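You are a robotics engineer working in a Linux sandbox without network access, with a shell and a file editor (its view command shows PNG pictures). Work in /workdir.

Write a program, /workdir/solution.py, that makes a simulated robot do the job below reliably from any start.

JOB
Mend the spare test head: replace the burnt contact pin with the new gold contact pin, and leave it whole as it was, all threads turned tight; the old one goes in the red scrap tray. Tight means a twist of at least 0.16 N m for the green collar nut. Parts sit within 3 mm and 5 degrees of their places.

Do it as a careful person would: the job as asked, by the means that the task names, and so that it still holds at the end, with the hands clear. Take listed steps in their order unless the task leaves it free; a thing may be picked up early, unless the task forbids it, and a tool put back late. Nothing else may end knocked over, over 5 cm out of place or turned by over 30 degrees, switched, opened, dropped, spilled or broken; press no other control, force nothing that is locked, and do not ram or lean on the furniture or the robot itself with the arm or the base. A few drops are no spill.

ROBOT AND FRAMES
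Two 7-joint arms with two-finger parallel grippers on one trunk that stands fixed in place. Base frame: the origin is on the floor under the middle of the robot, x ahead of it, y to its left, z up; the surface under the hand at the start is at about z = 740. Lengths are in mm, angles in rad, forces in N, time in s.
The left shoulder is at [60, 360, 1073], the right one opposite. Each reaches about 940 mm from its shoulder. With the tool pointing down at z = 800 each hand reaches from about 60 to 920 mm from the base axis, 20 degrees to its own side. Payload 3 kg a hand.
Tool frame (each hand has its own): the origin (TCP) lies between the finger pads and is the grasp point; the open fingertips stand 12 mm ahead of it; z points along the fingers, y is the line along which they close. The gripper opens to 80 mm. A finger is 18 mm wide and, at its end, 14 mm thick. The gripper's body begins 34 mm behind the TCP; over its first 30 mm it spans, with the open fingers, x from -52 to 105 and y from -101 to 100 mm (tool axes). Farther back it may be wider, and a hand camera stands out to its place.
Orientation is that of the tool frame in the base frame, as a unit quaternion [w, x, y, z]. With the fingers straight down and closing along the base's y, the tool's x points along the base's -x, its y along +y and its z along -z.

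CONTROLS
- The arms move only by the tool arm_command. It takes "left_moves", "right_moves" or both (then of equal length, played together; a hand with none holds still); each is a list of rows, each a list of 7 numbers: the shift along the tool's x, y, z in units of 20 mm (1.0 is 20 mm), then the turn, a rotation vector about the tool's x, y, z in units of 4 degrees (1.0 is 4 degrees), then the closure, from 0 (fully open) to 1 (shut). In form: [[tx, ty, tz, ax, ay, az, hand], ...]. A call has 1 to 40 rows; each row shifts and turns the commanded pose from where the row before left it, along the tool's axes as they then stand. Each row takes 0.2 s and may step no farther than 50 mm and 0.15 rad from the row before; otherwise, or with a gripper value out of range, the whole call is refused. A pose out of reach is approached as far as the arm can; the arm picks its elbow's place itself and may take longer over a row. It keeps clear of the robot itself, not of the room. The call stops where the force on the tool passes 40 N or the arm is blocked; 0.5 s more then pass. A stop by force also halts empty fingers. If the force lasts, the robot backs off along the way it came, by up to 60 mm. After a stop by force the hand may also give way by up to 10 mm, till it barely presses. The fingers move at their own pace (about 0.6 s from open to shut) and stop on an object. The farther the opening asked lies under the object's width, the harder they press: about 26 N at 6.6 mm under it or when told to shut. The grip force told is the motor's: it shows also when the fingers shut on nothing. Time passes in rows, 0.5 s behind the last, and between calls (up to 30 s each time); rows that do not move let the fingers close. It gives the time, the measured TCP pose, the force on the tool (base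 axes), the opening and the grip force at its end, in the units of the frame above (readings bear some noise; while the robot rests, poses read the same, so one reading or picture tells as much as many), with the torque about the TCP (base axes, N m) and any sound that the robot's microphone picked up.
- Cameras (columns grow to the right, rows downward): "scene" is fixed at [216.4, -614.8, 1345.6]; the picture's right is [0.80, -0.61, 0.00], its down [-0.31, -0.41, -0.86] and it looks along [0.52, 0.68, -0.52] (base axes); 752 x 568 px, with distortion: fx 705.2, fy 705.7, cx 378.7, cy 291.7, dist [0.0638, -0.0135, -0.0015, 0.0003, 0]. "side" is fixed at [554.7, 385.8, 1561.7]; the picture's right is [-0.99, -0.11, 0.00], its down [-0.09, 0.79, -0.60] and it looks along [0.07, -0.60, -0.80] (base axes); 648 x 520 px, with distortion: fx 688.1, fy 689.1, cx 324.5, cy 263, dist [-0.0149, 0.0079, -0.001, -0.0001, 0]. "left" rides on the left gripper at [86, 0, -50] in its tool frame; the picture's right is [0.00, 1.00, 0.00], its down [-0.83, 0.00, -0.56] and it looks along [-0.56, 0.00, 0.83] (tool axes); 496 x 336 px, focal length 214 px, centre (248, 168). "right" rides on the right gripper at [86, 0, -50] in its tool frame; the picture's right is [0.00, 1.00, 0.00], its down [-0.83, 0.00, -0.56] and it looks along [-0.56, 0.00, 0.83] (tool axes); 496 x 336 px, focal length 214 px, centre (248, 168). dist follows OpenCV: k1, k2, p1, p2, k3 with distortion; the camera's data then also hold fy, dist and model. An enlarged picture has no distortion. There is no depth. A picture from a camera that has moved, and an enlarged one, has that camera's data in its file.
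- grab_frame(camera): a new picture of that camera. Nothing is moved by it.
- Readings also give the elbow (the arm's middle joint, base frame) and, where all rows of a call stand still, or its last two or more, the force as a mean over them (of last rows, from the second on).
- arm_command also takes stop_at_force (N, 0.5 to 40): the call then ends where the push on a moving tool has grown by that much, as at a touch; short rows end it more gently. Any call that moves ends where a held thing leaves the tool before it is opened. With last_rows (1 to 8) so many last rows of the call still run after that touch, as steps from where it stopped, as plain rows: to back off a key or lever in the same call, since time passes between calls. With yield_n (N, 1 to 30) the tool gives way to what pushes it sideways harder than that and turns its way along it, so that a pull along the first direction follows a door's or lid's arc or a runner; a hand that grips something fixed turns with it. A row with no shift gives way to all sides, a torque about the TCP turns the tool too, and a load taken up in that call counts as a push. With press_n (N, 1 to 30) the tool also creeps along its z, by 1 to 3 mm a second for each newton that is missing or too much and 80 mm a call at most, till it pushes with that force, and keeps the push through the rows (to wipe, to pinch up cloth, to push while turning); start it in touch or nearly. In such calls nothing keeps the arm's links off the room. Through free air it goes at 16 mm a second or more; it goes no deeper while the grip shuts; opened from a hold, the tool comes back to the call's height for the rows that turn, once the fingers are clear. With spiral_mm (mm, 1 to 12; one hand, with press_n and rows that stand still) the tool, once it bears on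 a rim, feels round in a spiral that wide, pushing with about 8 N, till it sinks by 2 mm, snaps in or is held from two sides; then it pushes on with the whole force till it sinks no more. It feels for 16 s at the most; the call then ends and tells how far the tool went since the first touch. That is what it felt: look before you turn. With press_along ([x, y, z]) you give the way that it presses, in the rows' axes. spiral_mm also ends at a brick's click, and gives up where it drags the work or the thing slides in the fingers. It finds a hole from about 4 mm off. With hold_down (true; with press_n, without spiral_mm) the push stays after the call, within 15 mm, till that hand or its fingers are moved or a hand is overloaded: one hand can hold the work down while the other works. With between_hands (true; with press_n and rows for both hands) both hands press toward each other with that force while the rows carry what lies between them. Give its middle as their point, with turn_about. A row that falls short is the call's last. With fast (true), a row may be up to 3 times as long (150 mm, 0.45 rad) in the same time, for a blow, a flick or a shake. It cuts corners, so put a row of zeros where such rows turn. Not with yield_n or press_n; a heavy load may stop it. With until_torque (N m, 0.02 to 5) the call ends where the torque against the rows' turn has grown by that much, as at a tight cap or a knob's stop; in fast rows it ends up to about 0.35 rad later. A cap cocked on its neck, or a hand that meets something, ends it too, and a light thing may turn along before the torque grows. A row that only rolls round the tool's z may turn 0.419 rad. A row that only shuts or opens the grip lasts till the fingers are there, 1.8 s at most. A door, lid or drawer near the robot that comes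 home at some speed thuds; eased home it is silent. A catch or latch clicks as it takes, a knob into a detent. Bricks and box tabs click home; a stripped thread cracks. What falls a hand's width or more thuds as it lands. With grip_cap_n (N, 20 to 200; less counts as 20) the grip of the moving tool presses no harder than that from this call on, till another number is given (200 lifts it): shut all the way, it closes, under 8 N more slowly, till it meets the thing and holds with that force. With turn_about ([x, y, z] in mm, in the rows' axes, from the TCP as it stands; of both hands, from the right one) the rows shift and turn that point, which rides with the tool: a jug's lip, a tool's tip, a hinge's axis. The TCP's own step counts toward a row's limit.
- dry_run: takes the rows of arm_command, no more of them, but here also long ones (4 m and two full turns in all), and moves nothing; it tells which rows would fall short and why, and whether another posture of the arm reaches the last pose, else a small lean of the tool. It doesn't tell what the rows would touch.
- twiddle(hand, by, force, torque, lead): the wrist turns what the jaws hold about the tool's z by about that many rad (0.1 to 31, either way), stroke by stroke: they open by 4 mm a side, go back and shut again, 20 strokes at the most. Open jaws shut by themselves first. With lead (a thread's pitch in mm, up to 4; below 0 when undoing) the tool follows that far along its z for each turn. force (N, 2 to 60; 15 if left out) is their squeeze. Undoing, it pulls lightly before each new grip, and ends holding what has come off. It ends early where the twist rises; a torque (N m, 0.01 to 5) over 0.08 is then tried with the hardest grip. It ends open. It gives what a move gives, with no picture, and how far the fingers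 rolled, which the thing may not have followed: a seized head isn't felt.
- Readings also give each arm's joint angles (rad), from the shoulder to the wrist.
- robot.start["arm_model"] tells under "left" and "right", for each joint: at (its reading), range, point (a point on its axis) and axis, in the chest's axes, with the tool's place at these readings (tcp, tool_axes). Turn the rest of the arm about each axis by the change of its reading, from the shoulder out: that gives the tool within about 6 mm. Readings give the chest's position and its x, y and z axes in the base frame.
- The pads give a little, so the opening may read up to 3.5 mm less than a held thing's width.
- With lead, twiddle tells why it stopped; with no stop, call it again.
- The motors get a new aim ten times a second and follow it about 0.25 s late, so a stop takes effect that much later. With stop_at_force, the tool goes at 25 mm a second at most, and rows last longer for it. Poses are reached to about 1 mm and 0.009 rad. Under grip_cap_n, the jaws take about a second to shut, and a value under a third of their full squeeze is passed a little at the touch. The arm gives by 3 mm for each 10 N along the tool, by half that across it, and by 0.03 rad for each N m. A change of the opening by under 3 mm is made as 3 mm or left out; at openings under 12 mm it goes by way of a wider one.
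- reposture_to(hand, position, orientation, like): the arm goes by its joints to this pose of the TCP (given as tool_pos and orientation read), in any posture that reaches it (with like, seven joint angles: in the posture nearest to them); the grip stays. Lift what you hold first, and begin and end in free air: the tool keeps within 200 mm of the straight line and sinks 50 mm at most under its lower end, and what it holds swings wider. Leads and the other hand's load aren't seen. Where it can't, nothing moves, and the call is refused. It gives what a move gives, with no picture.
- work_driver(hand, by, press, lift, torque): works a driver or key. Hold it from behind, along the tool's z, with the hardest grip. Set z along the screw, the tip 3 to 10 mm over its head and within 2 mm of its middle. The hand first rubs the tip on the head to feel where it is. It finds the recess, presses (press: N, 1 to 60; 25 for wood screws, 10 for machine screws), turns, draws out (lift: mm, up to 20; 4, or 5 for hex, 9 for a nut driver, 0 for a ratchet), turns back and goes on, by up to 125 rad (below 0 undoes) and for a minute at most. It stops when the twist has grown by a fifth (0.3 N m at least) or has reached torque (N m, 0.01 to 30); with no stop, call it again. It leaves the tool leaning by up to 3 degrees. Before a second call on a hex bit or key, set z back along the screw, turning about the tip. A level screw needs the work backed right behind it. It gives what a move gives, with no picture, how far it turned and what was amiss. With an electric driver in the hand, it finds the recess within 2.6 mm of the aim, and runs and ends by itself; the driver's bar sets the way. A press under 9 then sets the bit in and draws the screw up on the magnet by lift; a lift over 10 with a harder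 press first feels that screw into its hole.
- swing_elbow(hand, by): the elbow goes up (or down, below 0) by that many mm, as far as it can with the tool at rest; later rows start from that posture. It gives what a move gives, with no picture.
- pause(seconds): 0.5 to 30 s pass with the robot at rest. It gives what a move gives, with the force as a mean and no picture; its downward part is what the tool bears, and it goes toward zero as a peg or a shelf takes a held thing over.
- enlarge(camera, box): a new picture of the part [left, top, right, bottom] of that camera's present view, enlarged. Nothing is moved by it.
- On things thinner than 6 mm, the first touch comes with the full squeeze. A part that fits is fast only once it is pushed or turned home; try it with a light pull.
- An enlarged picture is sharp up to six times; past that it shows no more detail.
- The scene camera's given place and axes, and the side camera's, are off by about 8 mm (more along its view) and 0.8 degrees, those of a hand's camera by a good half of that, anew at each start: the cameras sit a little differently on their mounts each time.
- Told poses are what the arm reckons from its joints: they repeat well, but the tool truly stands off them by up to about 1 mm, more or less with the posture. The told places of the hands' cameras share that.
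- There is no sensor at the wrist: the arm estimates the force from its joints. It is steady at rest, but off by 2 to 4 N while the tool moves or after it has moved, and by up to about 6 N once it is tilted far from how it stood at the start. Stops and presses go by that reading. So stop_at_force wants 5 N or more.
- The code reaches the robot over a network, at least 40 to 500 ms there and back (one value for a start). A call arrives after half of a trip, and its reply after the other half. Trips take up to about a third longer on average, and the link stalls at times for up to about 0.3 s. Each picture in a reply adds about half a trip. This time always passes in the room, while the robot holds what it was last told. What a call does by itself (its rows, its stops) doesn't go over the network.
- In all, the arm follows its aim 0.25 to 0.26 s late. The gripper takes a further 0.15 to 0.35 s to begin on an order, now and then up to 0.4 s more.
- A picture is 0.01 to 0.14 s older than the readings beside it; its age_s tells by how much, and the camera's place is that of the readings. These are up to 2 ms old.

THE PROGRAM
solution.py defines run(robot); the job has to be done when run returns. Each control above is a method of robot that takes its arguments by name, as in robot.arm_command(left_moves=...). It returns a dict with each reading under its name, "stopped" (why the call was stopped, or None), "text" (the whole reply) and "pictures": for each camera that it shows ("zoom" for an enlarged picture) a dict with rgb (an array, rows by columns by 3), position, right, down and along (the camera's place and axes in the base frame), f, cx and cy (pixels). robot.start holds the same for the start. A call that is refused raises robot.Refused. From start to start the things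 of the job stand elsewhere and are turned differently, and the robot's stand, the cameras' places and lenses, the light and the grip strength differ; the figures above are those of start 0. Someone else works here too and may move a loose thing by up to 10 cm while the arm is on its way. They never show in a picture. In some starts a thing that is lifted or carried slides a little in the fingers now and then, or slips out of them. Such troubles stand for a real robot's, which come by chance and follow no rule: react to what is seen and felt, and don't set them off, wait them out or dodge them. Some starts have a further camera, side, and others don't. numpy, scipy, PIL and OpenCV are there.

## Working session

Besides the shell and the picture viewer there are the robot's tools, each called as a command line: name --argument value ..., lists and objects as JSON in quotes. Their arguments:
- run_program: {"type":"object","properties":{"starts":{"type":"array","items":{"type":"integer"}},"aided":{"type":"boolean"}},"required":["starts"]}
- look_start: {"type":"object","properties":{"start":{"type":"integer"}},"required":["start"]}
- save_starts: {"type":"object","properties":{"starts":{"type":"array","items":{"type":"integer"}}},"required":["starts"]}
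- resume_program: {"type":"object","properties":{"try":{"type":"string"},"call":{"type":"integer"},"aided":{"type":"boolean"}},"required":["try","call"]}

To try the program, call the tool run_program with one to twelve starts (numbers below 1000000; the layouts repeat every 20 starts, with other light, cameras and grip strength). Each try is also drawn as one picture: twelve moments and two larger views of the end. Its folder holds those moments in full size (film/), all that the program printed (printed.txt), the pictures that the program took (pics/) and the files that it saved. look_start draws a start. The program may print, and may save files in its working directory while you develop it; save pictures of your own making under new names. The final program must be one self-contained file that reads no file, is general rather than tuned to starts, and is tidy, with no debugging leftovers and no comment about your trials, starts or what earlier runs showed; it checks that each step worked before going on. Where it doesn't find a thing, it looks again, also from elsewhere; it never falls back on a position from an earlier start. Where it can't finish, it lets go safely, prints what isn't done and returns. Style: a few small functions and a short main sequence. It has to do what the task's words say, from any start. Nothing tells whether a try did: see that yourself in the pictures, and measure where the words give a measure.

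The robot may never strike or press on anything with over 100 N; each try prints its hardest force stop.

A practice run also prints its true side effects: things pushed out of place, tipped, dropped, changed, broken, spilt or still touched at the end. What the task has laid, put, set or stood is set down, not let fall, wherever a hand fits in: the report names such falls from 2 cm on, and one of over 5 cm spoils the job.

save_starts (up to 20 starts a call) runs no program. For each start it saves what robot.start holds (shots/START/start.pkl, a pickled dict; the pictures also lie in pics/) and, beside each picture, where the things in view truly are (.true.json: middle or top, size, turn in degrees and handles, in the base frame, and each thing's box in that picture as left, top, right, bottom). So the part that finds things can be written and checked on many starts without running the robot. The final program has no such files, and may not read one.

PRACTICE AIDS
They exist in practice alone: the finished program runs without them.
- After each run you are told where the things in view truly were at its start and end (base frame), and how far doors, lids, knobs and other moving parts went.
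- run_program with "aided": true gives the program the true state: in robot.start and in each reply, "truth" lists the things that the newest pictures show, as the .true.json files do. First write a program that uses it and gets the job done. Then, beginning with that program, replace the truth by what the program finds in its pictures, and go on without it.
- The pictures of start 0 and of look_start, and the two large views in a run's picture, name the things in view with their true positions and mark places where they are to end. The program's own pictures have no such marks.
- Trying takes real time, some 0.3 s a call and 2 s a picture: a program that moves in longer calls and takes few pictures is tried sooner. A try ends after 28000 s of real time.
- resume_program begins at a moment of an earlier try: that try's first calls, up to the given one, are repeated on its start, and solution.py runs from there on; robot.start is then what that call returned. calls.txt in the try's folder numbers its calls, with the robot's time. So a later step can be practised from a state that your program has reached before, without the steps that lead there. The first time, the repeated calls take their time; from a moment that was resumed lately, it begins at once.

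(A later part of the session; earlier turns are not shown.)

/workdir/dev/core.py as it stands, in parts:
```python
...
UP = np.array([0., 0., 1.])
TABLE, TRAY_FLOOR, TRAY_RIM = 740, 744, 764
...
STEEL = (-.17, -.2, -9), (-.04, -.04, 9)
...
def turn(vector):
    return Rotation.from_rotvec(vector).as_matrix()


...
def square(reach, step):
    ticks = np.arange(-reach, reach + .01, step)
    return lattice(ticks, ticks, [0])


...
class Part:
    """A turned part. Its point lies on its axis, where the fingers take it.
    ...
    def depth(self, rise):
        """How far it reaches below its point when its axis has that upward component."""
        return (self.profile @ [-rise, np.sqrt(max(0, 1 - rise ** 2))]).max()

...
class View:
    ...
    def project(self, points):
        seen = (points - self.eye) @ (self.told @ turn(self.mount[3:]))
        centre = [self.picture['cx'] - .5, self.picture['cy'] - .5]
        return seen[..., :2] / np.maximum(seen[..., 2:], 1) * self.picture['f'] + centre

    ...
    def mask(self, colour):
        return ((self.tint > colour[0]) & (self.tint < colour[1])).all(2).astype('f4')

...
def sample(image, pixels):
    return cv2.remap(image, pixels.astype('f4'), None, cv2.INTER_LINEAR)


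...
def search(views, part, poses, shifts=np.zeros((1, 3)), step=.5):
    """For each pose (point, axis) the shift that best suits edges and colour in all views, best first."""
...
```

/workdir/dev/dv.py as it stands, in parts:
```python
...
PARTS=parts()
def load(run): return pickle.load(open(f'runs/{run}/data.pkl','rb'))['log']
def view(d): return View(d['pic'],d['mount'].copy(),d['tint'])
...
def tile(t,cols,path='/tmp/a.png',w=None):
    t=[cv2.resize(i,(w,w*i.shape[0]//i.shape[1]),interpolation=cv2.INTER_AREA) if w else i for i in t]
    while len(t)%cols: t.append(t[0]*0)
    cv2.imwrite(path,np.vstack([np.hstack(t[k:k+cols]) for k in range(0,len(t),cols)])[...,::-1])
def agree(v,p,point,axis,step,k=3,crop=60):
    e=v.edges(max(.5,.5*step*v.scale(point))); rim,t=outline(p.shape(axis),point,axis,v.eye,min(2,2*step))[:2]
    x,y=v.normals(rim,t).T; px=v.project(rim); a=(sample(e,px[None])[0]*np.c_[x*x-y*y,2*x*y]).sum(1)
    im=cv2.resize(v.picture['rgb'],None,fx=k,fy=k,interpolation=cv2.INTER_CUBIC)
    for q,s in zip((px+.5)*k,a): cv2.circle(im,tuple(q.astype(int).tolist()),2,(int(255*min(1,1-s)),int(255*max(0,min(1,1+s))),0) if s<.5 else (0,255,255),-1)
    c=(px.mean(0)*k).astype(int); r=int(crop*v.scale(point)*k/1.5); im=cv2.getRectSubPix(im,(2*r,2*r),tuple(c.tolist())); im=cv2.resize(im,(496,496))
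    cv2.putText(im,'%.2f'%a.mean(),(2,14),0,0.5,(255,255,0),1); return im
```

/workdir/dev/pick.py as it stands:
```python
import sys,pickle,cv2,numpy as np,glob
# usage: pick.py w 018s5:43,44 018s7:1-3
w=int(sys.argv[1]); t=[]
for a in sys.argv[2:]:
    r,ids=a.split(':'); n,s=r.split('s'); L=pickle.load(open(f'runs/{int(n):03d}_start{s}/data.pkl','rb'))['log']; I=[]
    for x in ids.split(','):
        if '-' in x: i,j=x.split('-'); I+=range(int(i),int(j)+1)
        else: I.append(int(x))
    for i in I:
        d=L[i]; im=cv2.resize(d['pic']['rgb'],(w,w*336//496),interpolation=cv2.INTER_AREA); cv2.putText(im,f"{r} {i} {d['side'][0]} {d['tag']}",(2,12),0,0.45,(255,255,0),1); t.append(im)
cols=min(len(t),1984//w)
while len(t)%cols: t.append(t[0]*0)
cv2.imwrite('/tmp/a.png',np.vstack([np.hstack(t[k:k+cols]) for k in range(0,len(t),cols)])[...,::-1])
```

run_program --starts '[8,9]' --aided true

```text
start 8: the program ran to its end; ended at 1033 s after 539 calls; force stops 0; side effects: none; picture: runs/019_start8/film.png
truly, at the start (base frame, mm): gold contact pin middle [541.0, 311.0, 775.0], turned -114.0 degrees; steel nose sleeve middle [600.0, 90.0, 817.0], turned -90.0 degrees; green collar nut middle [600.0, 90.0, 803.0], turned -90.0 degrees; burnt contact pin middle [600.0, 90.0, 817.0], turned -90.0 degrees; red scrap tray top [610.0, -130.0, 744.0], turned -90.0 degrees; red scrap tray middle [610.0, -130.0, 752.0], turned -90.0 degrees; leaflet middle [835.0, -86.0, 873.0], turned -74.0 degrees; spare pin block middle [550.0, 331.0, 750.0], turned -114.0 degrees
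truly, at the end (base frame, mm): gold contact pin middle [600.0, 90.0, 817.0], turned -114.0 degrees; white pin insulator middle [600.0, 90.0, 815.0], turned -95.0 degrees; steel nose sleeve middle [443.0, 85.0, 755.0], turned -74.0 degrees; green collar nut middle [461.0, 18.0, 749.0], turned 75.0 degrees; burnt contact pin middle [607.0, -129.0, 750.0], turned -90.0 degrees; red scrap tray top [610.0, -130.0, 744.0], turned -90.0 degrees; spare pin block middle [550.0, 331.0, 750.0], turned -114.0 degrees
se sleeve has moved.
 912.4 #199 confirm nose sleeve: True [0.41] mid [ 826.2 -221.7  787.7] tilt 180.0 | err [ 383.2 -306.7   32.7] true tilt 0
 912.4 #200 plan nose sleeve: right grasp [ 826.2 -221.7  790.1] [210. -45.] spot [480. -56. 740.] dry 19
 922.4 #201 confirm nose sleeve: False [0.22] mid [ 826.2 -221.7  787.7] tilt 180.0 | err [ 383.2 -306.7   32.7] true tilt 0
Trying again: the nose sleeve has moved.
 932.5 #202 confirm nose sleeve: True [0.43] mid [ 829.7 -217.8  787.7] tilt 180.0 | err [ 386.7 -302.8   32.7] true tilt 0
 932.5 #203 plan nose sleeve: right grasp [ 829.7 -217.8  790.1] [210. -45.] spot [480. -56. 740.] dry 20
 942.3 #204 confirm nose sleeve: False [0.18] mid [ 829.7 -217.8  787.7] tilt 180.0 | err [ 386.7 -302.8   32.7] true tilt 0
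Trying again: the nose sleeve has moved.
 952.3 #205 confirm nose sleeve: True [0.42] mid [ 833.3 -217.1  787.7] tilt 180.0 | err [ 390.3 -302.1   32.7] true tilt 0
 952.3 #206 plan nose sleeve: right grasp [ 833.3 -217.1  790.1] [210. -45.] spot [480. -56. 740.] dry 21
 962.4 #207 confirm nose sleeve: False [0.19] mid [ 833.3 -217.1  787.7] tilt 180.0 | err [ 390.3 -302.1   32.7] true tilt 0
Trying again: the nose sleeve has moved.
 972.5 #208 confirm nose sleeve: True [0.41] mid [ 836.2 -219.3  787.7] tilt 180.0 | err [ 393.2 -304.3   32.7] true tilt 0
 972.5 #209 plan nose sleeve: right grasp [ 836.2 -219.3  790.1] [210. -45.] spot [480. -56. 740.] dry 22
 982.5 #210 confirm nose sleeve: False [0.2] mid [ 836.2 -219.3  787.7] tilt 180.0 | err [ 393.2 -304.3   32.7] true tilt 0
Trying again: the nose sleeve has moved.
 992.6 #211 confirm nose sleeve: True [0.43] mid [ 839.  -215.7  787.7] tilt 180.0 | err [ 396.  -300.7   32.7] true tilt 0
 992.6 #212 plan nose sleeve: right grasp [ 839.  -215.7  790.1] [210. -45.] spot [480. -56. 740.] dry 23
1002.5 #213 confirm nose sleeve: False [0.2] mid [ 839.  -215.7  787.7] tilt 180.0 | err [ 396.  -300.7   32.7] true tilt 0
Trying again: the nose sleeve has moved.
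1012.5 #214 confirm nose sleeve: True [0.4] mid [ 842.7 -213.4  787.7] tilt 180.0 | err [ 399.7 -298.4   32.7] true tilt 0
1012.5 #215 plan nose sleeve: right grasp [ 842.7 -213.4  790.1] [210. -45.] spot [480. -56. 740.] dry 24
1022.4 #216 confirm nose sleeve: False [0.19] mid [ 842.7 -213.4  787.7] tilt 180.0 | err [ 399.7 -298.4   32.7] true tilt 0
Trying again: the nose sleeve has moved.
Stopped: the nose sleeve did not get to its place. Not done: fit the nose sleeve, tighten the collar nut.

start 9: the program ran to its end; ended at 624 s after 272 calls; force stops 0; side effects: none; picture: runs/019_start9/film.png
truly, at the start (base frame, mm): gold contact pin middle [806.0, 114.0, 775.0], turned -63.0 degrees; steel nose sleeve middle [650.0, -60.0, 817.0], turned -90.0 degrees; green collar nut middle [650.0, -60.0, 803.0], turned -90.0 degrees; burnt contact pin middle [650.0, -60.0, 817.0], turned -90.0 degrees; red scrap tray top [660.0, -280.0, 744.0], turned -90.0 degrees; red scrap tray middle [660.0, -280.0, 752.0], turned -90.0 degrees; spare pin block middle [796.0, 133.0, 750.0], turned -63.0 degrees
truly, at the end (base frame, mm): gold contact pin middle [650.0, -60.0, 817.0], turned -56.0 degrees; white pin insulator middle [650.0, -60.0, 815.0], turned -91.0 degrees; steel nose sleeve middle [650.0, -60.0, 817.0], turned -89.0 degrees; green collar nut middle [650.0, -60.0, 803.0], turned 87.0 degrees; burnt contact pin middle [658.0, -279.0, 750.0], turned -90.0 degrees; red scrap tray top [660.0, -280.0, 744.0], turned -90.0 degrees
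was asked; the 
 425.6 #61 lower insulator: [648.9 -60.1 818. ] tool [-0.3  0.1]
 427.2 #62 confirm insulator: True [0.74] mid [649.3 -59.8 814.5] tilt 0.0 | err [-0.7  0.2 -0.5] true tilt 0
 429.9 #64 confirm nose sleeve: True [0.71] mid [ 508.1 -203.6  754.5] tilt 0.0 | err [-0.9  0.4 -0.5] true tilt 0
 429.9 #65 plan nose sleeve: right grasp [ 508.1 -203.6  757.5] [0. 0.] spot [648.7 -60.  802. ] dry 13
 434.2 #66 confirm nose sleeve: True [0.68] mid [ 507.9 -203.8  754.5] tilt 0.0 | err [-1.1  0.2 -0.5] true tilt 0
 449.1 #66 pick nose sleeve: w 24.8 hold [ 0.   0.4 -0.3]
 451.3 #67 inspect nose sleeve: [0.58] hold [0.1 0.  0.1] axis [ -0.2  -0.1 -57.3] mid [647.7 -59.6 886.4] tilt 0.1 | err [-1.3  0.4 -0.6] true tilt 0
 467.3 #67 lower nose sleeve: [648.9 -60.1 819.5] tool [0.1 0.7]
 468.9 #68 confirm nose sleeve: True [0.61] mid [648.9 -59.7 816.5] tilt 0.0 | err [-1.1  0.3 -0.5] true tilt 0
 471.4 #70 confirm collar nut: True [0.88] mid [ 507.9 -128.4  748.5] tilt 0.0 | err [-1.1  0.6 -0.5] true tilt 0
 471.4 #71 plan collar nut: right grasp [ 507.9 -128.4  755.5] [0. 0.] spot [648.7 -60.  799. ] dry 15
 475.6 #72 confirm collar nut: True [0.86] mid [ 507.8 -128.3  748.5] tilt 0.0 | err [-1.2  0.7 -0.5] true tilt 0
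 490.1 #72 pick collar nut: w 39.3 hold [0.2 0.4 0.1]
 492.0 #73 inspect collar nut: [0.82] hold [ 0.3  0.2 -0.1] axis [ -0.    0.1 -57.3] mid [649.  -59.8 882.5] tilt 0.0 | err [-2.   0.2 -0.5] true tilt 0
      stop 503.6 from [649.2 -60.2 823.6] of 11 [648.9, -60.4, 814.0] F [-1.4, 1.6, 2.2] w 39.3 stopped in row 9 (right hand): the force on the tool changed by as much as was asked; the  
 507.9 #73 lower collar nut: [648.6 -60.2 814.5] tool [-0.   0.3]
 509.0 #74 confirm collar nut: True [0.57] mid [648.5 -59.9 807.5] tilt 0.0 | err [-1.5  0.1  0.5] true tilt 0
 512.1 #76 confirm collar nut: True [0.57] mid [648.2 -60.3 807.5] tilt 0.0 | err [-1.8 -0.3  0.5] true tilt 0
      stop 523.9 from [648.1 -60.3 819.1] of 4 [648.1, -60.3, 819.1] F [1.0, 2.4, -0.2] w 39.3 stopped in row 3 (right hand): the force on the tool changed by as much as was asked; the  
      twiddle 25 t 589.8 [649.9, -59.8, 815.6] w 60.4 rolled  17.453 strokes: 7
      twiddle 25 t 614.8 [649.4, -60.6, 815.5] w 60.4 rolled  1.518 strokes: 3 stopped: the twist at the wrist rose to the torque asked for
 620.5 #77 confirm collar nut: True [0.58] mid [648.2 -60.3 802.5] tilt 0.0 | err [-1.8 -0.3 -0.5] true tilt 0
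 620.5 #77 tighten collar nut: 
The test head is mended.
```

```bash
cd /workdir; grep -n -A42 "lower insulator" runs/019_start8/printed.txt | tail -48 | cut -c1-170; grep -E "Trying|truth" runs/019_start8/printed.txt | head -5
```

```text
135- 749.2 #176 plan insulator: right grasp [404.  -32.5 756. ] [0. 0.] spot [598.9  90.8 802. ] dry 11
136- 753.6 #177 confirm insulator: True [0.9] mid [404.  -32.3 752.5] tilt 0.0 | err [-1.   0.7 -0.5] true tilt 0
137- 767.9 #177 pick insulator: w 18.5 hold [ 0.1 -0.2  0.3]
138- 770.3 #178 inspect insulator: [0.55] hold [0.  0.5 0.6] axis [ -0.2  -0.1 -57.3] mid [600.   90.8 885.3] tilt 0.3 | err [-1.   0.8  0.3] true tilt 0
139-      stop 782.8 from [599.   90.7 827.6] of 11 [599.6, 90.5, 818.6] F [-3.2, -0.9, 1.3] w 18.5 stopped in row 11 (right hand): the force on the tool changed by as mu
140: 787.1 #178 lower insulator: [599.6  91.  818. ] tool [0.1 0.3]
141- 788.8 #179 confirm insulator: True [0.74] mid [599.7  91.2 814.5] tilt 0.0 | err [-0.3  1.2 -0.5] true tilt 0
142- 792.5 #181 confirm nose sleeve: True [0.47] mid [ 807.2 -222.8  787.7] tilt 180.0 | err [ 364.2 -307.8   32.7] true tilt 0
143- 792.5 #182 plan nose sleeve: right grasp [ 807.2 -222.8  790.1] [210. -45.] spot [480. -56. 740.] dry 13
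144- 802.3 #183 confirm nose sleeve: False [0.2] mid [ 807.2 -222.8  787.7] tilt 180.0 | err [ 364.2 -307.8   32.7] true tilt 0
145-Trying again: the nose sleeve has moved.
146- 812.4 #184 confirm nose sleeve: True [0.45] mid [ 810.1 -220.5  787.7] tilt 180.0 | err [ 367.1 -305.5   32.7] true tilt 0
147- 812.4 #185 plan nose sleeve: right grasp [ 810.1 -220.5  790.1] [210. -45.] spot [480. -56. 740.] dry 14
148- 822.4 #186 confirm nose sleeve: False [0.2] mid [ 810.1 -220.5  787.7] tilt 180.0 | err [ 367.1 -305.5   32.7] true tilt 0
149-Trying again: the nose sleeve has moved.
150- 832.5 #187 confirm nose sleeve: True [0.45] mid [ 812.9 -221.7  787.7] tilt 180.0 | err [ 369.9 -306.7   32.7] true tilt 0
151- 832.5 #188 plan nose sleeve: right grasp [ 812.9 -221.7  790.1] [210. -45.] spot [480. -56. 740.] dry 15
152- 842.4 #189 confirm nose sleeve: False [0.19] mid [ 812.9 -221.7  787.7] tilt 180.0 | err [ 369.9 -306.7   32.7] true tilt 0
153-Trying again: the nose sleeve has moved.
154- 852.4 #190 confirm nose sleeve: True [0.42] mid [ 816.9 -220.2  787.7] tilt 180.0 | err [ 373.9 -305.2   32.7] true tilt 0
155- 852.4 #191 plan nose sleeve: right grasp [ 816.9 -220.2  790.1] [210. -45.] spot [480. -56. 740.] dry 16
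156- 862.3 #192 confirm nose sleeve: False [0.2] mid [ 816.9 -220.2  787.7] tilt 180.0 | err [ 373.9 -305.2   32.7] true tilt 0
157-Trying again: the nose sleeve has moved.
158- 872.4 #193 confirm nose sleeve: True [0.43] mid [ 819.7 -220.1  787.7] tilt 180.0 | err [ 376.7 -305.1   32.7] true tilt 0
159- 872.4 #194 plan nose sleeve: right grasp [ 819.7 -220.1  790.1] [210. -45.] spot [480. -56. 740.] dry 17
160- 882.2 #195 confirm nose sleeve: False [0.19] mid [ 819.7 -220.1  787.7] tilt 180.0 | err [ 376.7 -305.1   32.7] true tilt 0
161-Trying again: the nose sleeve has moved.
162- 892.3 #196 confirm nose sleeve: True [0.42] mid [ 823.3 -218.9  787.7] tilt 180.0 | err [ 380.3 -303.9   32.7] true tilt 0
163- 892.3 #197 plan nose sleeve: right grasp [ 823.3 -218.9  790.1] [210. -45.] spot [480. -56. 740.] dry 18
164- 902.3 #198 confirm nose sleeve: False [0.2] mid [ 823.3 -218.9  787.7] tilt 180.0 | err [ 380.3 -303.9   32.7] true tilt 0
165-Trying again: the nose sleeve has moved.
166- 912.4 #199 confirm nose sleeve: True [0.41] mid [ 826.2 -221.7  787.7] tilt 180.0 | err [ 383.2 -306.7   32.7] true tilt 0
167- 912.4 #200 plan nose sleeve: right grasp [ 826.2 -221.7  790.1] [210. -45.] spot [480. -56. 740.] dry 19
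168- 922.4 #201 confirm nose sleeve: False [0.22] mid [ 826.2 -221.7  787.7] tilt 180.0 | err [ 383.2 -306.7   32.7] true tilt 0
169-Trying again: the nose sleeve has moved.
170- 932.5 #202 confirm nose sleeve: True [0.43] mid [ 829.7 -217.8  787.7] tilt 180.0 | err [ 386.7 -302.8   32.7] true tilt 0
171- 932.5 #203 plan nose sleeve: right grasp [ 829.7 -217.8  790.1] [210. -45.] spot [480. -56. 740.] dry 20
172- 942.3 #204 confirm nose sleeve: False [0.18] mid [ 829.7 -217.8  787.7] tilt 180.0 | err [ 386.7 -302.8   32.7] true tilt 0
173-Trying again: the nose sleeve has moved.
174- 952.3 #205 confirm nose sleeve: True [0.42] mid [ 833.3 -217.1  787.7] tilt 180.0 | err [ 390.3 -302.1   32.7] true tilt 0
175- 952.3 #206 plan nose sleeve: right grasp [ 833.3 -217.1  790.1] [210. -45.] spot [480. -56. 740.] dry 21
176- 962.4 #207 confirm nose sleeve: False [0.19] mid [ 833.3 -217.1  787.7] tilt 180.0 | err [ 390.3 -302.1   32.7] true tilt 0
177-Trying again: the nose sleeve has moved.
178- 972.5 #208 confirm nose sleeve: True [0.41] mid [ 836.2 -219.3  787.7] tilt 180.0 | err [ 393.2 -304.3   32.7] true tilt 0
179- 972.5 #209 plan nose sleeve: right grasp [ 836.2 -219.3  790.1] [210. -45.] spot [480. -56. 740.] dry 22
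180- 982.5 #210 confirm nose sleeve: False [0.2] mid [ 836.2 -219.3  787.7] tilt 180.0 | err [ 393.2 -304.3   32.7] true tilt 0
181-Trying again: the nose sleeve has moved.
182- 992.6 #211 confirm nose sleeve: True [0.43] mid [ 839.  -215.7  787.7] tilt 180.0 | err [ 396.  -300.7   32.7] true tilt 0
Trying again: the nose sleeve slipped out of the fingers.
Trying again: the nose sleeve slipped out of the fingers.
      ** truth burnt contact pin [611.0, -129.0, 763.0] -> [607.0, -129.0, 750.0] tilt 90
Trying again: the nose sleeve has moved.
Trying again: the nose sleeve has moved.
```

```bash
cd /workdir && sed -n 10,118p runs/019_start8/printed.txt | cut -c1-175 | grep -v "triangulate nose sleeve: 0.[012]"
```

```text
  78.5 #26 confirm collar nut: True [0.57] mid [599.2  90.8 802.5] tilt 0.0 | err [-0.8  0.8 -0.5] true tilt 0
  78.5 #27 plan collar nut: right grasp [599.2  90.8 813.5] [0. 0.] spot [460.  20. 740.] dry 1
  82.0 #28 confirm collar nut: True [0.56] mid [599.2  91.  802.5] tilt 0.0 | err [-0.8  1.  -0.5] true tilt 0
      twiddle -31 t 163.4 [599.8, 89.7, 817.9] w 60.4 rolled  -17.104 strokes: 6
      twiddle -31 t 183.4 [599.9, 91.2, 823.9] w 38.2 rolled  -3.142 strokes: 2 stopped: it has come off its thread and is still held
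 192.2 #28 pick collar nut: w 38.2 hold [ 0.3  0.7 -0.4]
 201.9 #30 inspect collar nut: [0.64] hold [0.1 0.7 0.2] axis [ -0.6  -0.5 -57.3] mid [460.   19.1 882.7] tilt 0.4 | err [-1.   1.1 -0.3] true tilt 0
      stop 211.6 from [460.4  19.1 767.2] of 13 [460.5, 18.7, 755.8] F [-1.2, 0.7, 0.9] w 38.2 stopped in row 10 (right hand): the force on the tool changed by as much as was 
 217.3 #30 lower collar nut: [460.4  19.4 755.5] tool [0.2 0.7]
 218.9 #31 confirm collar nut: True [0.85] mid [460.6  19.4 748.5] tilt 0.0 | err [-0.4  1.4 -0.5] true tilt 0
 221.4 #33 confirm nose sleeve: True [0.63] mid [599.3  91.  816.5] tilt 0.0 | err [-0.7  1.  -0.5] true tilt 0
 221.4 #34 plan nose sleeve: right grasp [599.3  91.  819.5] [0. 0.] spot [428.  88. 740.] dry 3
 225.2 #35 confirm nose sleeve: True [0.61] mid [599.4  91.  816.5] tilt 0.0 | err [-0.6  1.  -0.5] true tilt 0
      stop 237.6 from [598.7  90.9 819.9] of 10 [599.2, 91.1, 869.8] F [-2.8, 0.6, 0.8] w 0.0 stopped in row 7 (right hand): the held thing left the tool; the commanded pose i
Trying again: the nose sleeve slipped out of the fingers.
 242.8 #37 triangulate nose sleeve: 0.53 mid [598.9  91.8 816.2] tilt 0.0 | err [-1.1  0.8 -0.8] true tilt 0
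 249.9 #39 triangulate nose sleeve: 0.41 mid [597.   90.4 788.5] tilt 180.0 | err [ -3.   -0.6 -28.5] true tilt 0
 253.6 #41 triangulate nose sleeve: 0.34 mid [598.2  91.3 785.5] tilt 0.0 | err [ -1.8   0.3 -31.5] true tilt 0
 262.6 #44 triangulate nose sleeve: 0.42 mid [453.9  21.1 751.1] tilt 180.0 | err [-146.1  -69.9  -65.9] true tilt 0
 264.5 #45 triangulate nose sleeve: 0.41 mid [459.8  19.1 748. ] tilt 0.0 | err [-140.2  -71.9  -69. ] true tilt 0
 291.3 #56 triangulate nose sleeve: 0.31 mid [614.4 145.1 754.1] tilt 90.3 | err [ 14.4  54.1 -62.9] true tilt 0
 291.3 #56 seek nose sleeve: mid [598.9  91.8 816.2] tilt 0.0 | err [-1.1  0.8 -0.8] true tilt 0
 293.5 #57 confirm nose sleeve: True [0.63] mid [598.8  92.2 816.2] tilt 0.0 | err [-1.2  1.2 -0.8] true tilt 0
 293.5 #58 plan nose sleeve: right grasp [598.8  92.2 819.2] [0. 0.] spot [428.  88. 740.] dry 4
 297.4 #59 confirm nose sleeve: True [0.56] mid [599.   92.3 816.2] tilt 0.0 | err [-1.   1.3 -0.8] true tilt 0
 310.6 #59 pick nose sleeve: w 24.8 hold [ 0.5 -0.4 -0.6]
      stop 312.2 from [598.6  92.2 889.8] of 6 [413.5, 87.8, 904.8] F [-0.8, 1.4, 1.5] w 0.0 stopped in row 6 (right hand): the held thing left the tool; the commanded pose is
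Trying again: the nose sleeve slipped out of the fingers.
 316.3 #61 triangulate nose sleeve: 0.36 mid [597.3  92.3 812.5] tilt 0.0 | err [154.3   7.3  57.5] true tilt 0
 323.5 #63 triangulate nose sleeve: 0.44 mid [453.5  21.  752.2] tilt 180.0 | err [ 10.5 -64.   -2.8] true tilt 0
 325.4 #64 triangulate nose sleeve: 0.41 mid [456.6  20.1 750.7] tilt 0.0 | err [ 13.6 -64.9  -4.3] true tilt 0
 335.2 #68 triangulate nose sleeve: 0.43 mid [453.6  16.5 752.1] tilt 180.0 | err [ 10.6 -68.5  -2.9] true tilt 0
 337.0 #69 triangulate nose sleeve: 0.40 mid [456.2  19.1 750.5] tilt 0.0 | err [ 13.2 -65.9  -4.5] true tilt 0
 355.8 #76 triangulate nose sleeve: 0.31 mid [597.4  89.6 789. ] tilt 180.0 | err [154.4   4.6  34. ] true tilt 0
 405.5 #93 triangulate nose sleeve: 0.30 mid [704.1  83.2 752.5] tilt 84.3 | err [261.1  -1.8  -2.5] true tilt 0
 422.1 #98 triangulate nose sleeve: 0.31 mid [548.6 351.2 750.7] tilt 84.7 | err [105.6 266.2  -4.3] true tilt 0
 429.2 #100 triangulate nose sleeve: 0.30 mid [720.7 -24.6 783.7] tilt 89.8 | err [ 277.7 -109.6   28.7] true tilt 0
 525.7 #124 triangulate nose sleeve: 0.43 mid [ 810.7 -228.2  781.2] tilt 180.0 | err [ 367.7 -313.2   26.2] true tilt 0
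 527.6 #125 triangulate nose sleeve: 0.34 mid [ 805.4 -222.   797.3] tilt 0.0 | err [ 362.4 -307.    42.3] true tilt 0
 531.4 #127 triangulate nose sleeve: 0.31 mid [ 816.4 -222.2  790.5] tilt 95.2 | err [ 373.4 -307.2   35.5] true tilt 0
 531.4 #127 seek nose sleeve: mid [ 810.7 -228.2  781.2] tilt 180.0 | err [ 367.7 -313.2   26.2] true tilt 0
 534.4 #128 confirm nose sleeve: False [0.38] mid [ 810.7 -228.2  781.2] tilt 180.0 | err [ 367.7 -313.2   26.2] true tilt 0
 539.9 #130 triangulate nose sleeve: 0.36 mid [596.9  92.7 815.3] tilt 0.0 | err [153.9   7.7  60.3] true tilt 0
 547.7 #132 triangulate nose sleeve: 0.47 mid [ 806.1 -225.6  787.7] tilt 180.0 | err [ 363.1 -310.6   32.7] true tilt 0
 551.3 #134 triangulate nose sleeve: 0.43 mid [ 802.  -223.8  796.6] tilt 0.0 | err [ 359.  -308.8   41.6] true tilt 0
 570.1 #141 triangulate nose sleeve: 0.30 mid [ 876.5 -410.   756.4] tilt 85.7 | err [ 433.5 -495.     1.4] true tilt 0
 603.0 #152 seek nose sleeve: mid [ 806.1 -225.6  787.7] tilt 180.0 | err [ 363.1 -310.6   32.7] true tilt 0
 608.2 #153 confirm nose sleeve: True [0.47] mid [ 806.8 -222.1  787.7] tilt 180.0 | err [ 363.8 -307.1   32.7] true tilt 0
 612.2 #155 confirm insulator: True [0.74] mid [599.3  91.5 814.5] tilt 0.0 | err [-0.7  1.5 -0.5] true tilt 0
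 612.2 #156 plan insulator: right grasp [599.3  91.5 818. ] [0. 0.] spot [428.  88. 740.] dry 5
 616.5 #157 confirm insulator: True [0.75] mid [599.   91.2 814.5] tilt 0.0 | err [-1.   1.2 -0.5] true tilt 0
 629.9 #157 pick insulator: w 18.5 hold [-0.2 -0.5 -1.2]
 634.2 #159 inspect insulator: [0.56] hold [-0.5  0.8 -0.7] axis [ -0.    0.2 -57.3] mid [403.5 -30.9 887.9] tilt 0.2 | err [-0.5  1.1 -0.1] true tilt 0
      stop 644.3 from [403.3 -32.  767.4] of 14 [403.4, -33.1, 755.3] F [-2.8, 1.5, 1.5] w 18.5 stopped in row 13 (right hand): the force on the tool changed by as much as was
 650.0 #159 lower insulator: [403.9 -32.4 756. ] tool [-0.2 -0.1]
 651.7 #160 confirm insulator: True [0.9] mid [403.8 -32.3 752.5] tilt 0.0 | err [-1.2  0.7 -0.5] true tilt 0
 654.6 #162 confirm burnt pin: True [0.75] mid [599.2  91.5 817.5] tilt 0.0 | err [-0.8  1.5  0.5] true tilt 0
```

```bash
cd /workdir && python dev/pick.py 496 19s8:59,60,61,62,63,66,131,152; grep -n "" runs/019_start8/calls.txt | sed -n '/23[5-9]\.\|31[0-3]\./p' | head
```

```text
92:92 235.5 s arm_command
93:93 237.6 s arm_command
94:94 239.2 s arm_command
148:148 310.6 s arm_command
149:149 312.2 s arm_command
```

View /tmp/a.png

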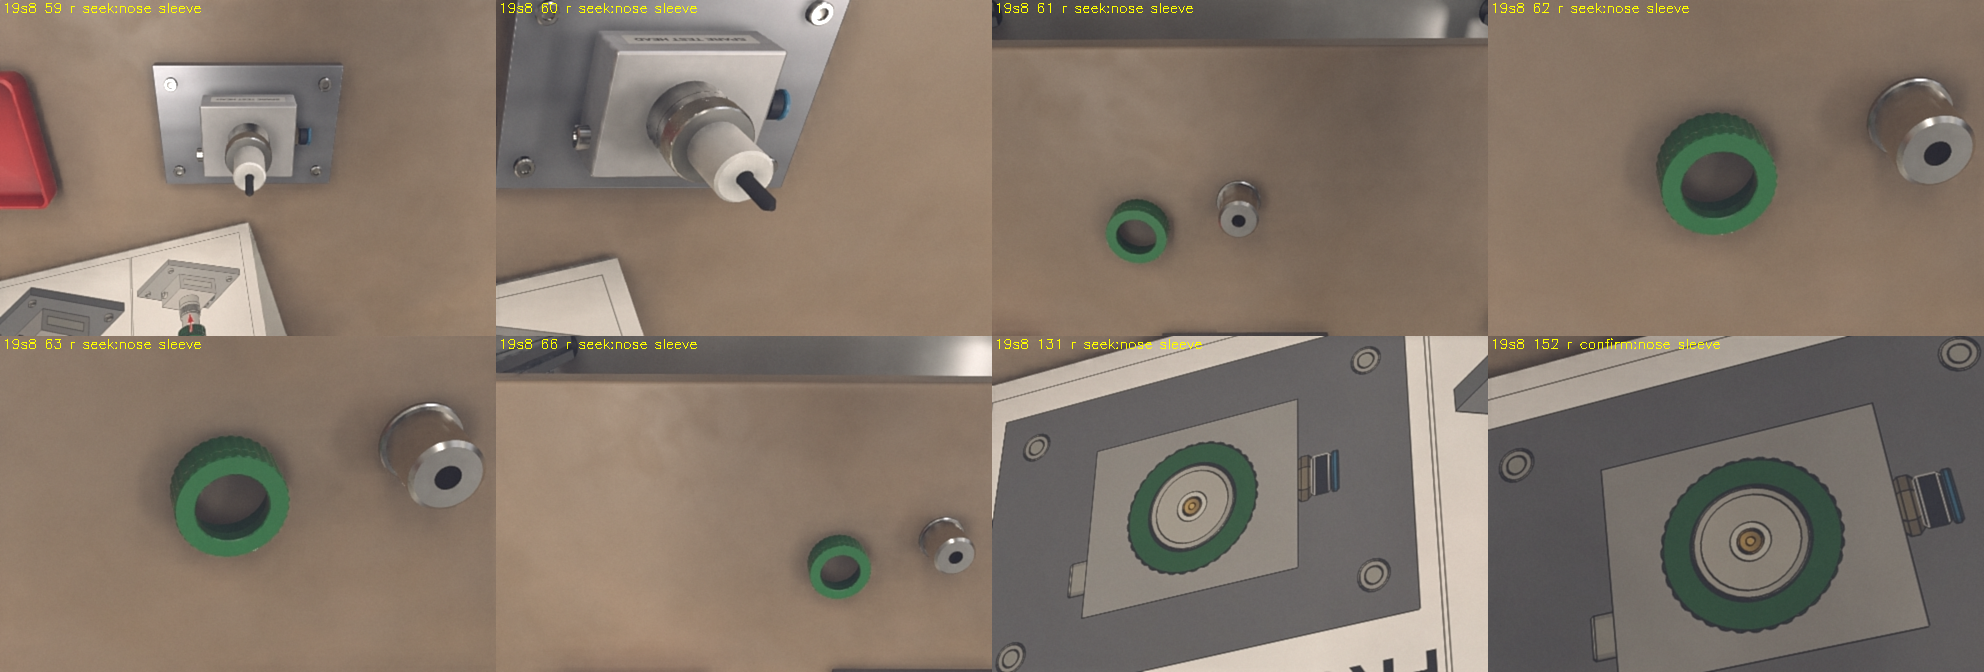

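```bash
cd /workdir && cat > dev/t10.py <<'EOF'
from dv import *
import glob,collections
NAMES={'collar nut':('green collar nut',8.5),'nose sleeve':('steel nose sleeve',14.5),'insulator':('white pin insulator',12.5),'burnt pin':('burnt contact pin',29.5),'gold pin':('gold contact pin',29.5)}
for f in sorted(glob.glob('runs/01[6-9]*/data.pkl')):
    L=pickle.load(open(f,'rb'))['log'][:230]; R=collections.defaultdict(list); tt={}
    for i,d in enumerate(L):
        if i==0 or d['side']!='right' or np.ndim(d['tint'])==0: continue
        tt=d['tint']; v=None
        for n in ('nose sleeve','insulator'):
            t=[x for x in d['truth'] or [] if x['name']==NAMES[n][0] and 'centre' in x]
            if not t or t[0]['tilt']!=0 or not 700<t[0]['centre'][2]<760 or d['pic']['f']<400 or d['load']: continue
            v=v or view(d); p=PARTS[n]; c=np.array(t[0]['centre']); px=v.project(c)
            if not(60<px[0]<436 and 60<px[1]<276): continue
            s,pt,_=search([v],Part('',((-9,-9,-9),(9,9,9)),p.profile),[(c-(NAMES[n][1]+p.profile[0,0])*UP,UP)],square(3,.5),1)[0]
            top=pt+p.profile[-1,0]*UP+np.array([[np.cos(a),np.sin(a),0] for a in np.arange(0,6.2,.3)])*p.profile[-2:,1].mean()
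            R[n].append(np.median(sample(v.tint.astype('f4'),v.project(top)[None])[0],0))
    w=[d for d in L if d['side']=='right' and d['pic']['f']<300 and np.ndim(d['tint'])][0]; v=view(w)
    print(f.split('/')[1],'table',tt)
    for n in R: a=np.array(R[n]); print('    ',n,len(a),'min',a.min(0),'med',np.median(a,0),'max',a.max(0))
EOF
python dev/t10.py
```

```text
016_start2 table [0.13 0.13 4.81]
     nose sleeve 1 min [-0.1  -0.08  0.11] med [-0.1  -0.08  0.11] max [-0.1  -0.08  0.11]
016_start6 table [0.14 0.17 4.84]
     nose sleeve 1 min [-0.1  -0.09 -0.12] med [-0.1  -0.09 -0.12] max [-0.1  -0.09 -0.12]
     insulator 1 min [-0.1  -0.07  0.4 ] med [-0.1  -0.07  0.4 ] max [-0.1  -0.07  0.4 ]
017_start2 table [0.13 0.13 4.75]
     nose sleeve 5 min [-0.1  -0.09 -0.11] med [-0.09 -0.08  0.18] max [-0.08 -0.07  0.59]
     insulator 8 min [-0.1  -0.09  0.25] med [-0.1  -0.08  0.58] max [-0.1  -0.08  0.65]
017_start6 table [0.14 0.17 4.81]
     nose sleeve 8 min [-0.14 -0.17 -0.16] med [-0.1  -0.08 -0.01] max [-0.09 -0.06  0.78]
     insulator 5 min [-0.11 -0.09  0.18] med [-0.09 -0.08  0.46] max [-0.09 -0.08  0.58]
018_start0 table [0.14 0.13 4.75]
     nose sleeve 17 min [-0.13 -0.19 -0.61] med [-0.1  -0.09  0.16] max [-0.09 -0.08  0.73]
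018_start4 table [0.1  0.1  4.89]
     nose sleeve 7 min [-0.11 -0.09 -0.08] med [-0.11 -0.09  0.01] max [-0.11 -0.08  0.3 ]
018_start5 table [0.15 0.18 4.94]
     insulator 15 min [-0.13 -0.11  0.36] med [-0.11 -0.11  0.54] max [-0.1  -0.09  0.62]
018_start7 table [0.15 0.15 4.81]
     nose sleeve 14 min [-0.11 -0.11  0.01] med [-0.11 -0.1   0.15] max [-0.09 -0.09  0.46]
     insulator 3 min [-0.11 -0.11  0.22] med [-0.11 -0.11  0.4 ] max [-0.1  -0.1   0.42]
019_start8 table [0.14 0.13 4.89]
     nose sleeve 5 min [-0.11 -0.09 -0.02] med [-0.11 -0.09  0.02] max [-0.11 -0.08  0.05]
     insulator 3 min [-0.11 -0.08  0.17] med [-0.1  -0.08  0.44] max [-0.1  -0.08  0.44]
019_start9 table [0.12 0.13 4.57]
     nose sleeve 3 min [-0.1  -0.09  0.05] med [-0.09 -0.08  0.06] max [-0.09 -0.08  0.7 ]
     insulator 3 min [-0.1  -0.09  0.15] med [-0.1  -0.08  0.3 ] max [-0.09 -0.08  0.38]
```

```bash
cd /workdir && cat > dev/t11.py <<'EOF'
from dv import *
L=load('019_start8'); p=PARTS['nose sleeve']; v=view(L[61]); pt=np.array([442.,86,757.5]); t=[]
ANY=((-9,-9,-9),(9,9,9))
axes = [UP, -UP] + [turn(angle * UP)[0] for angle in np.arange(0, 6.2, np.pi / 12)]
for col in STEEL,ANY:
    p.colour=col
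    for st in 2,1,.5:
        print(st,search([v],p,[(pt,UP)],square(4,.5),st)[0][:2])
    patch=np.array([413.5,87.8,0])
    for s,x,a in search([v],p,[(patch+(TABLE+3+p.depth(a[2]))*UP,a) for a in axes],square(70,2),2)[:4]: print('   ',round(s,2),x,a)
for st in 2,1,.5: t.append(agree(v,p,search([v],p,[(pt,UP)],square(4,.5),st)[0][1],UP,st,k=5,crop=35))
m=v.mask(STEEL); t.append(cv2.resize((np.dstack([m]*3)*255).astype('u1'),(496,496)))
tile(t,4)
EOF
python dev/t11.py
```

```text
2 (np.float64(0.5811121675498527), array([442. ,  87.5, 757.5]))
1 (np.float64(0.592754074998673), array([442.5,  87. , 757.5]))
0.5 (np.float64(0.597065585113625), array([442.5,  86.5, 757.5]))
    0.64 [449.5  23.8 754.5] [-0. -0. -1.]
    0.57 [451.5  21.8 760.5] [0. 0. 1.]
    0.36 [445.5  27.8 757.4] [-0.87  0.5   0.  ]
    0.35 [449.5  29.8 757.4] [-0.71  0.71  0.  ]
2 (np.float64(0.5811121675498527), array([442. ,  87.5, 757.5]))
1 (np.float64(0.592754074998673), array([442.5,  87. , 757.5]))
0.5 (np.float64(0.597065585113625), array([442.5,  86.5, 757.5]))
    0.64 [449.5  23.8 754.5] [-0. -0. -1.]
    0.57 [451.5  21.8 760.5] [0. 0. 1.]
    0.51 [449.5  23.8 757.4] [-0.97  0.26  0.  ]
    0.5 [451.5  25.8 757.4] [-0.87  0.5   0.  ]
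```

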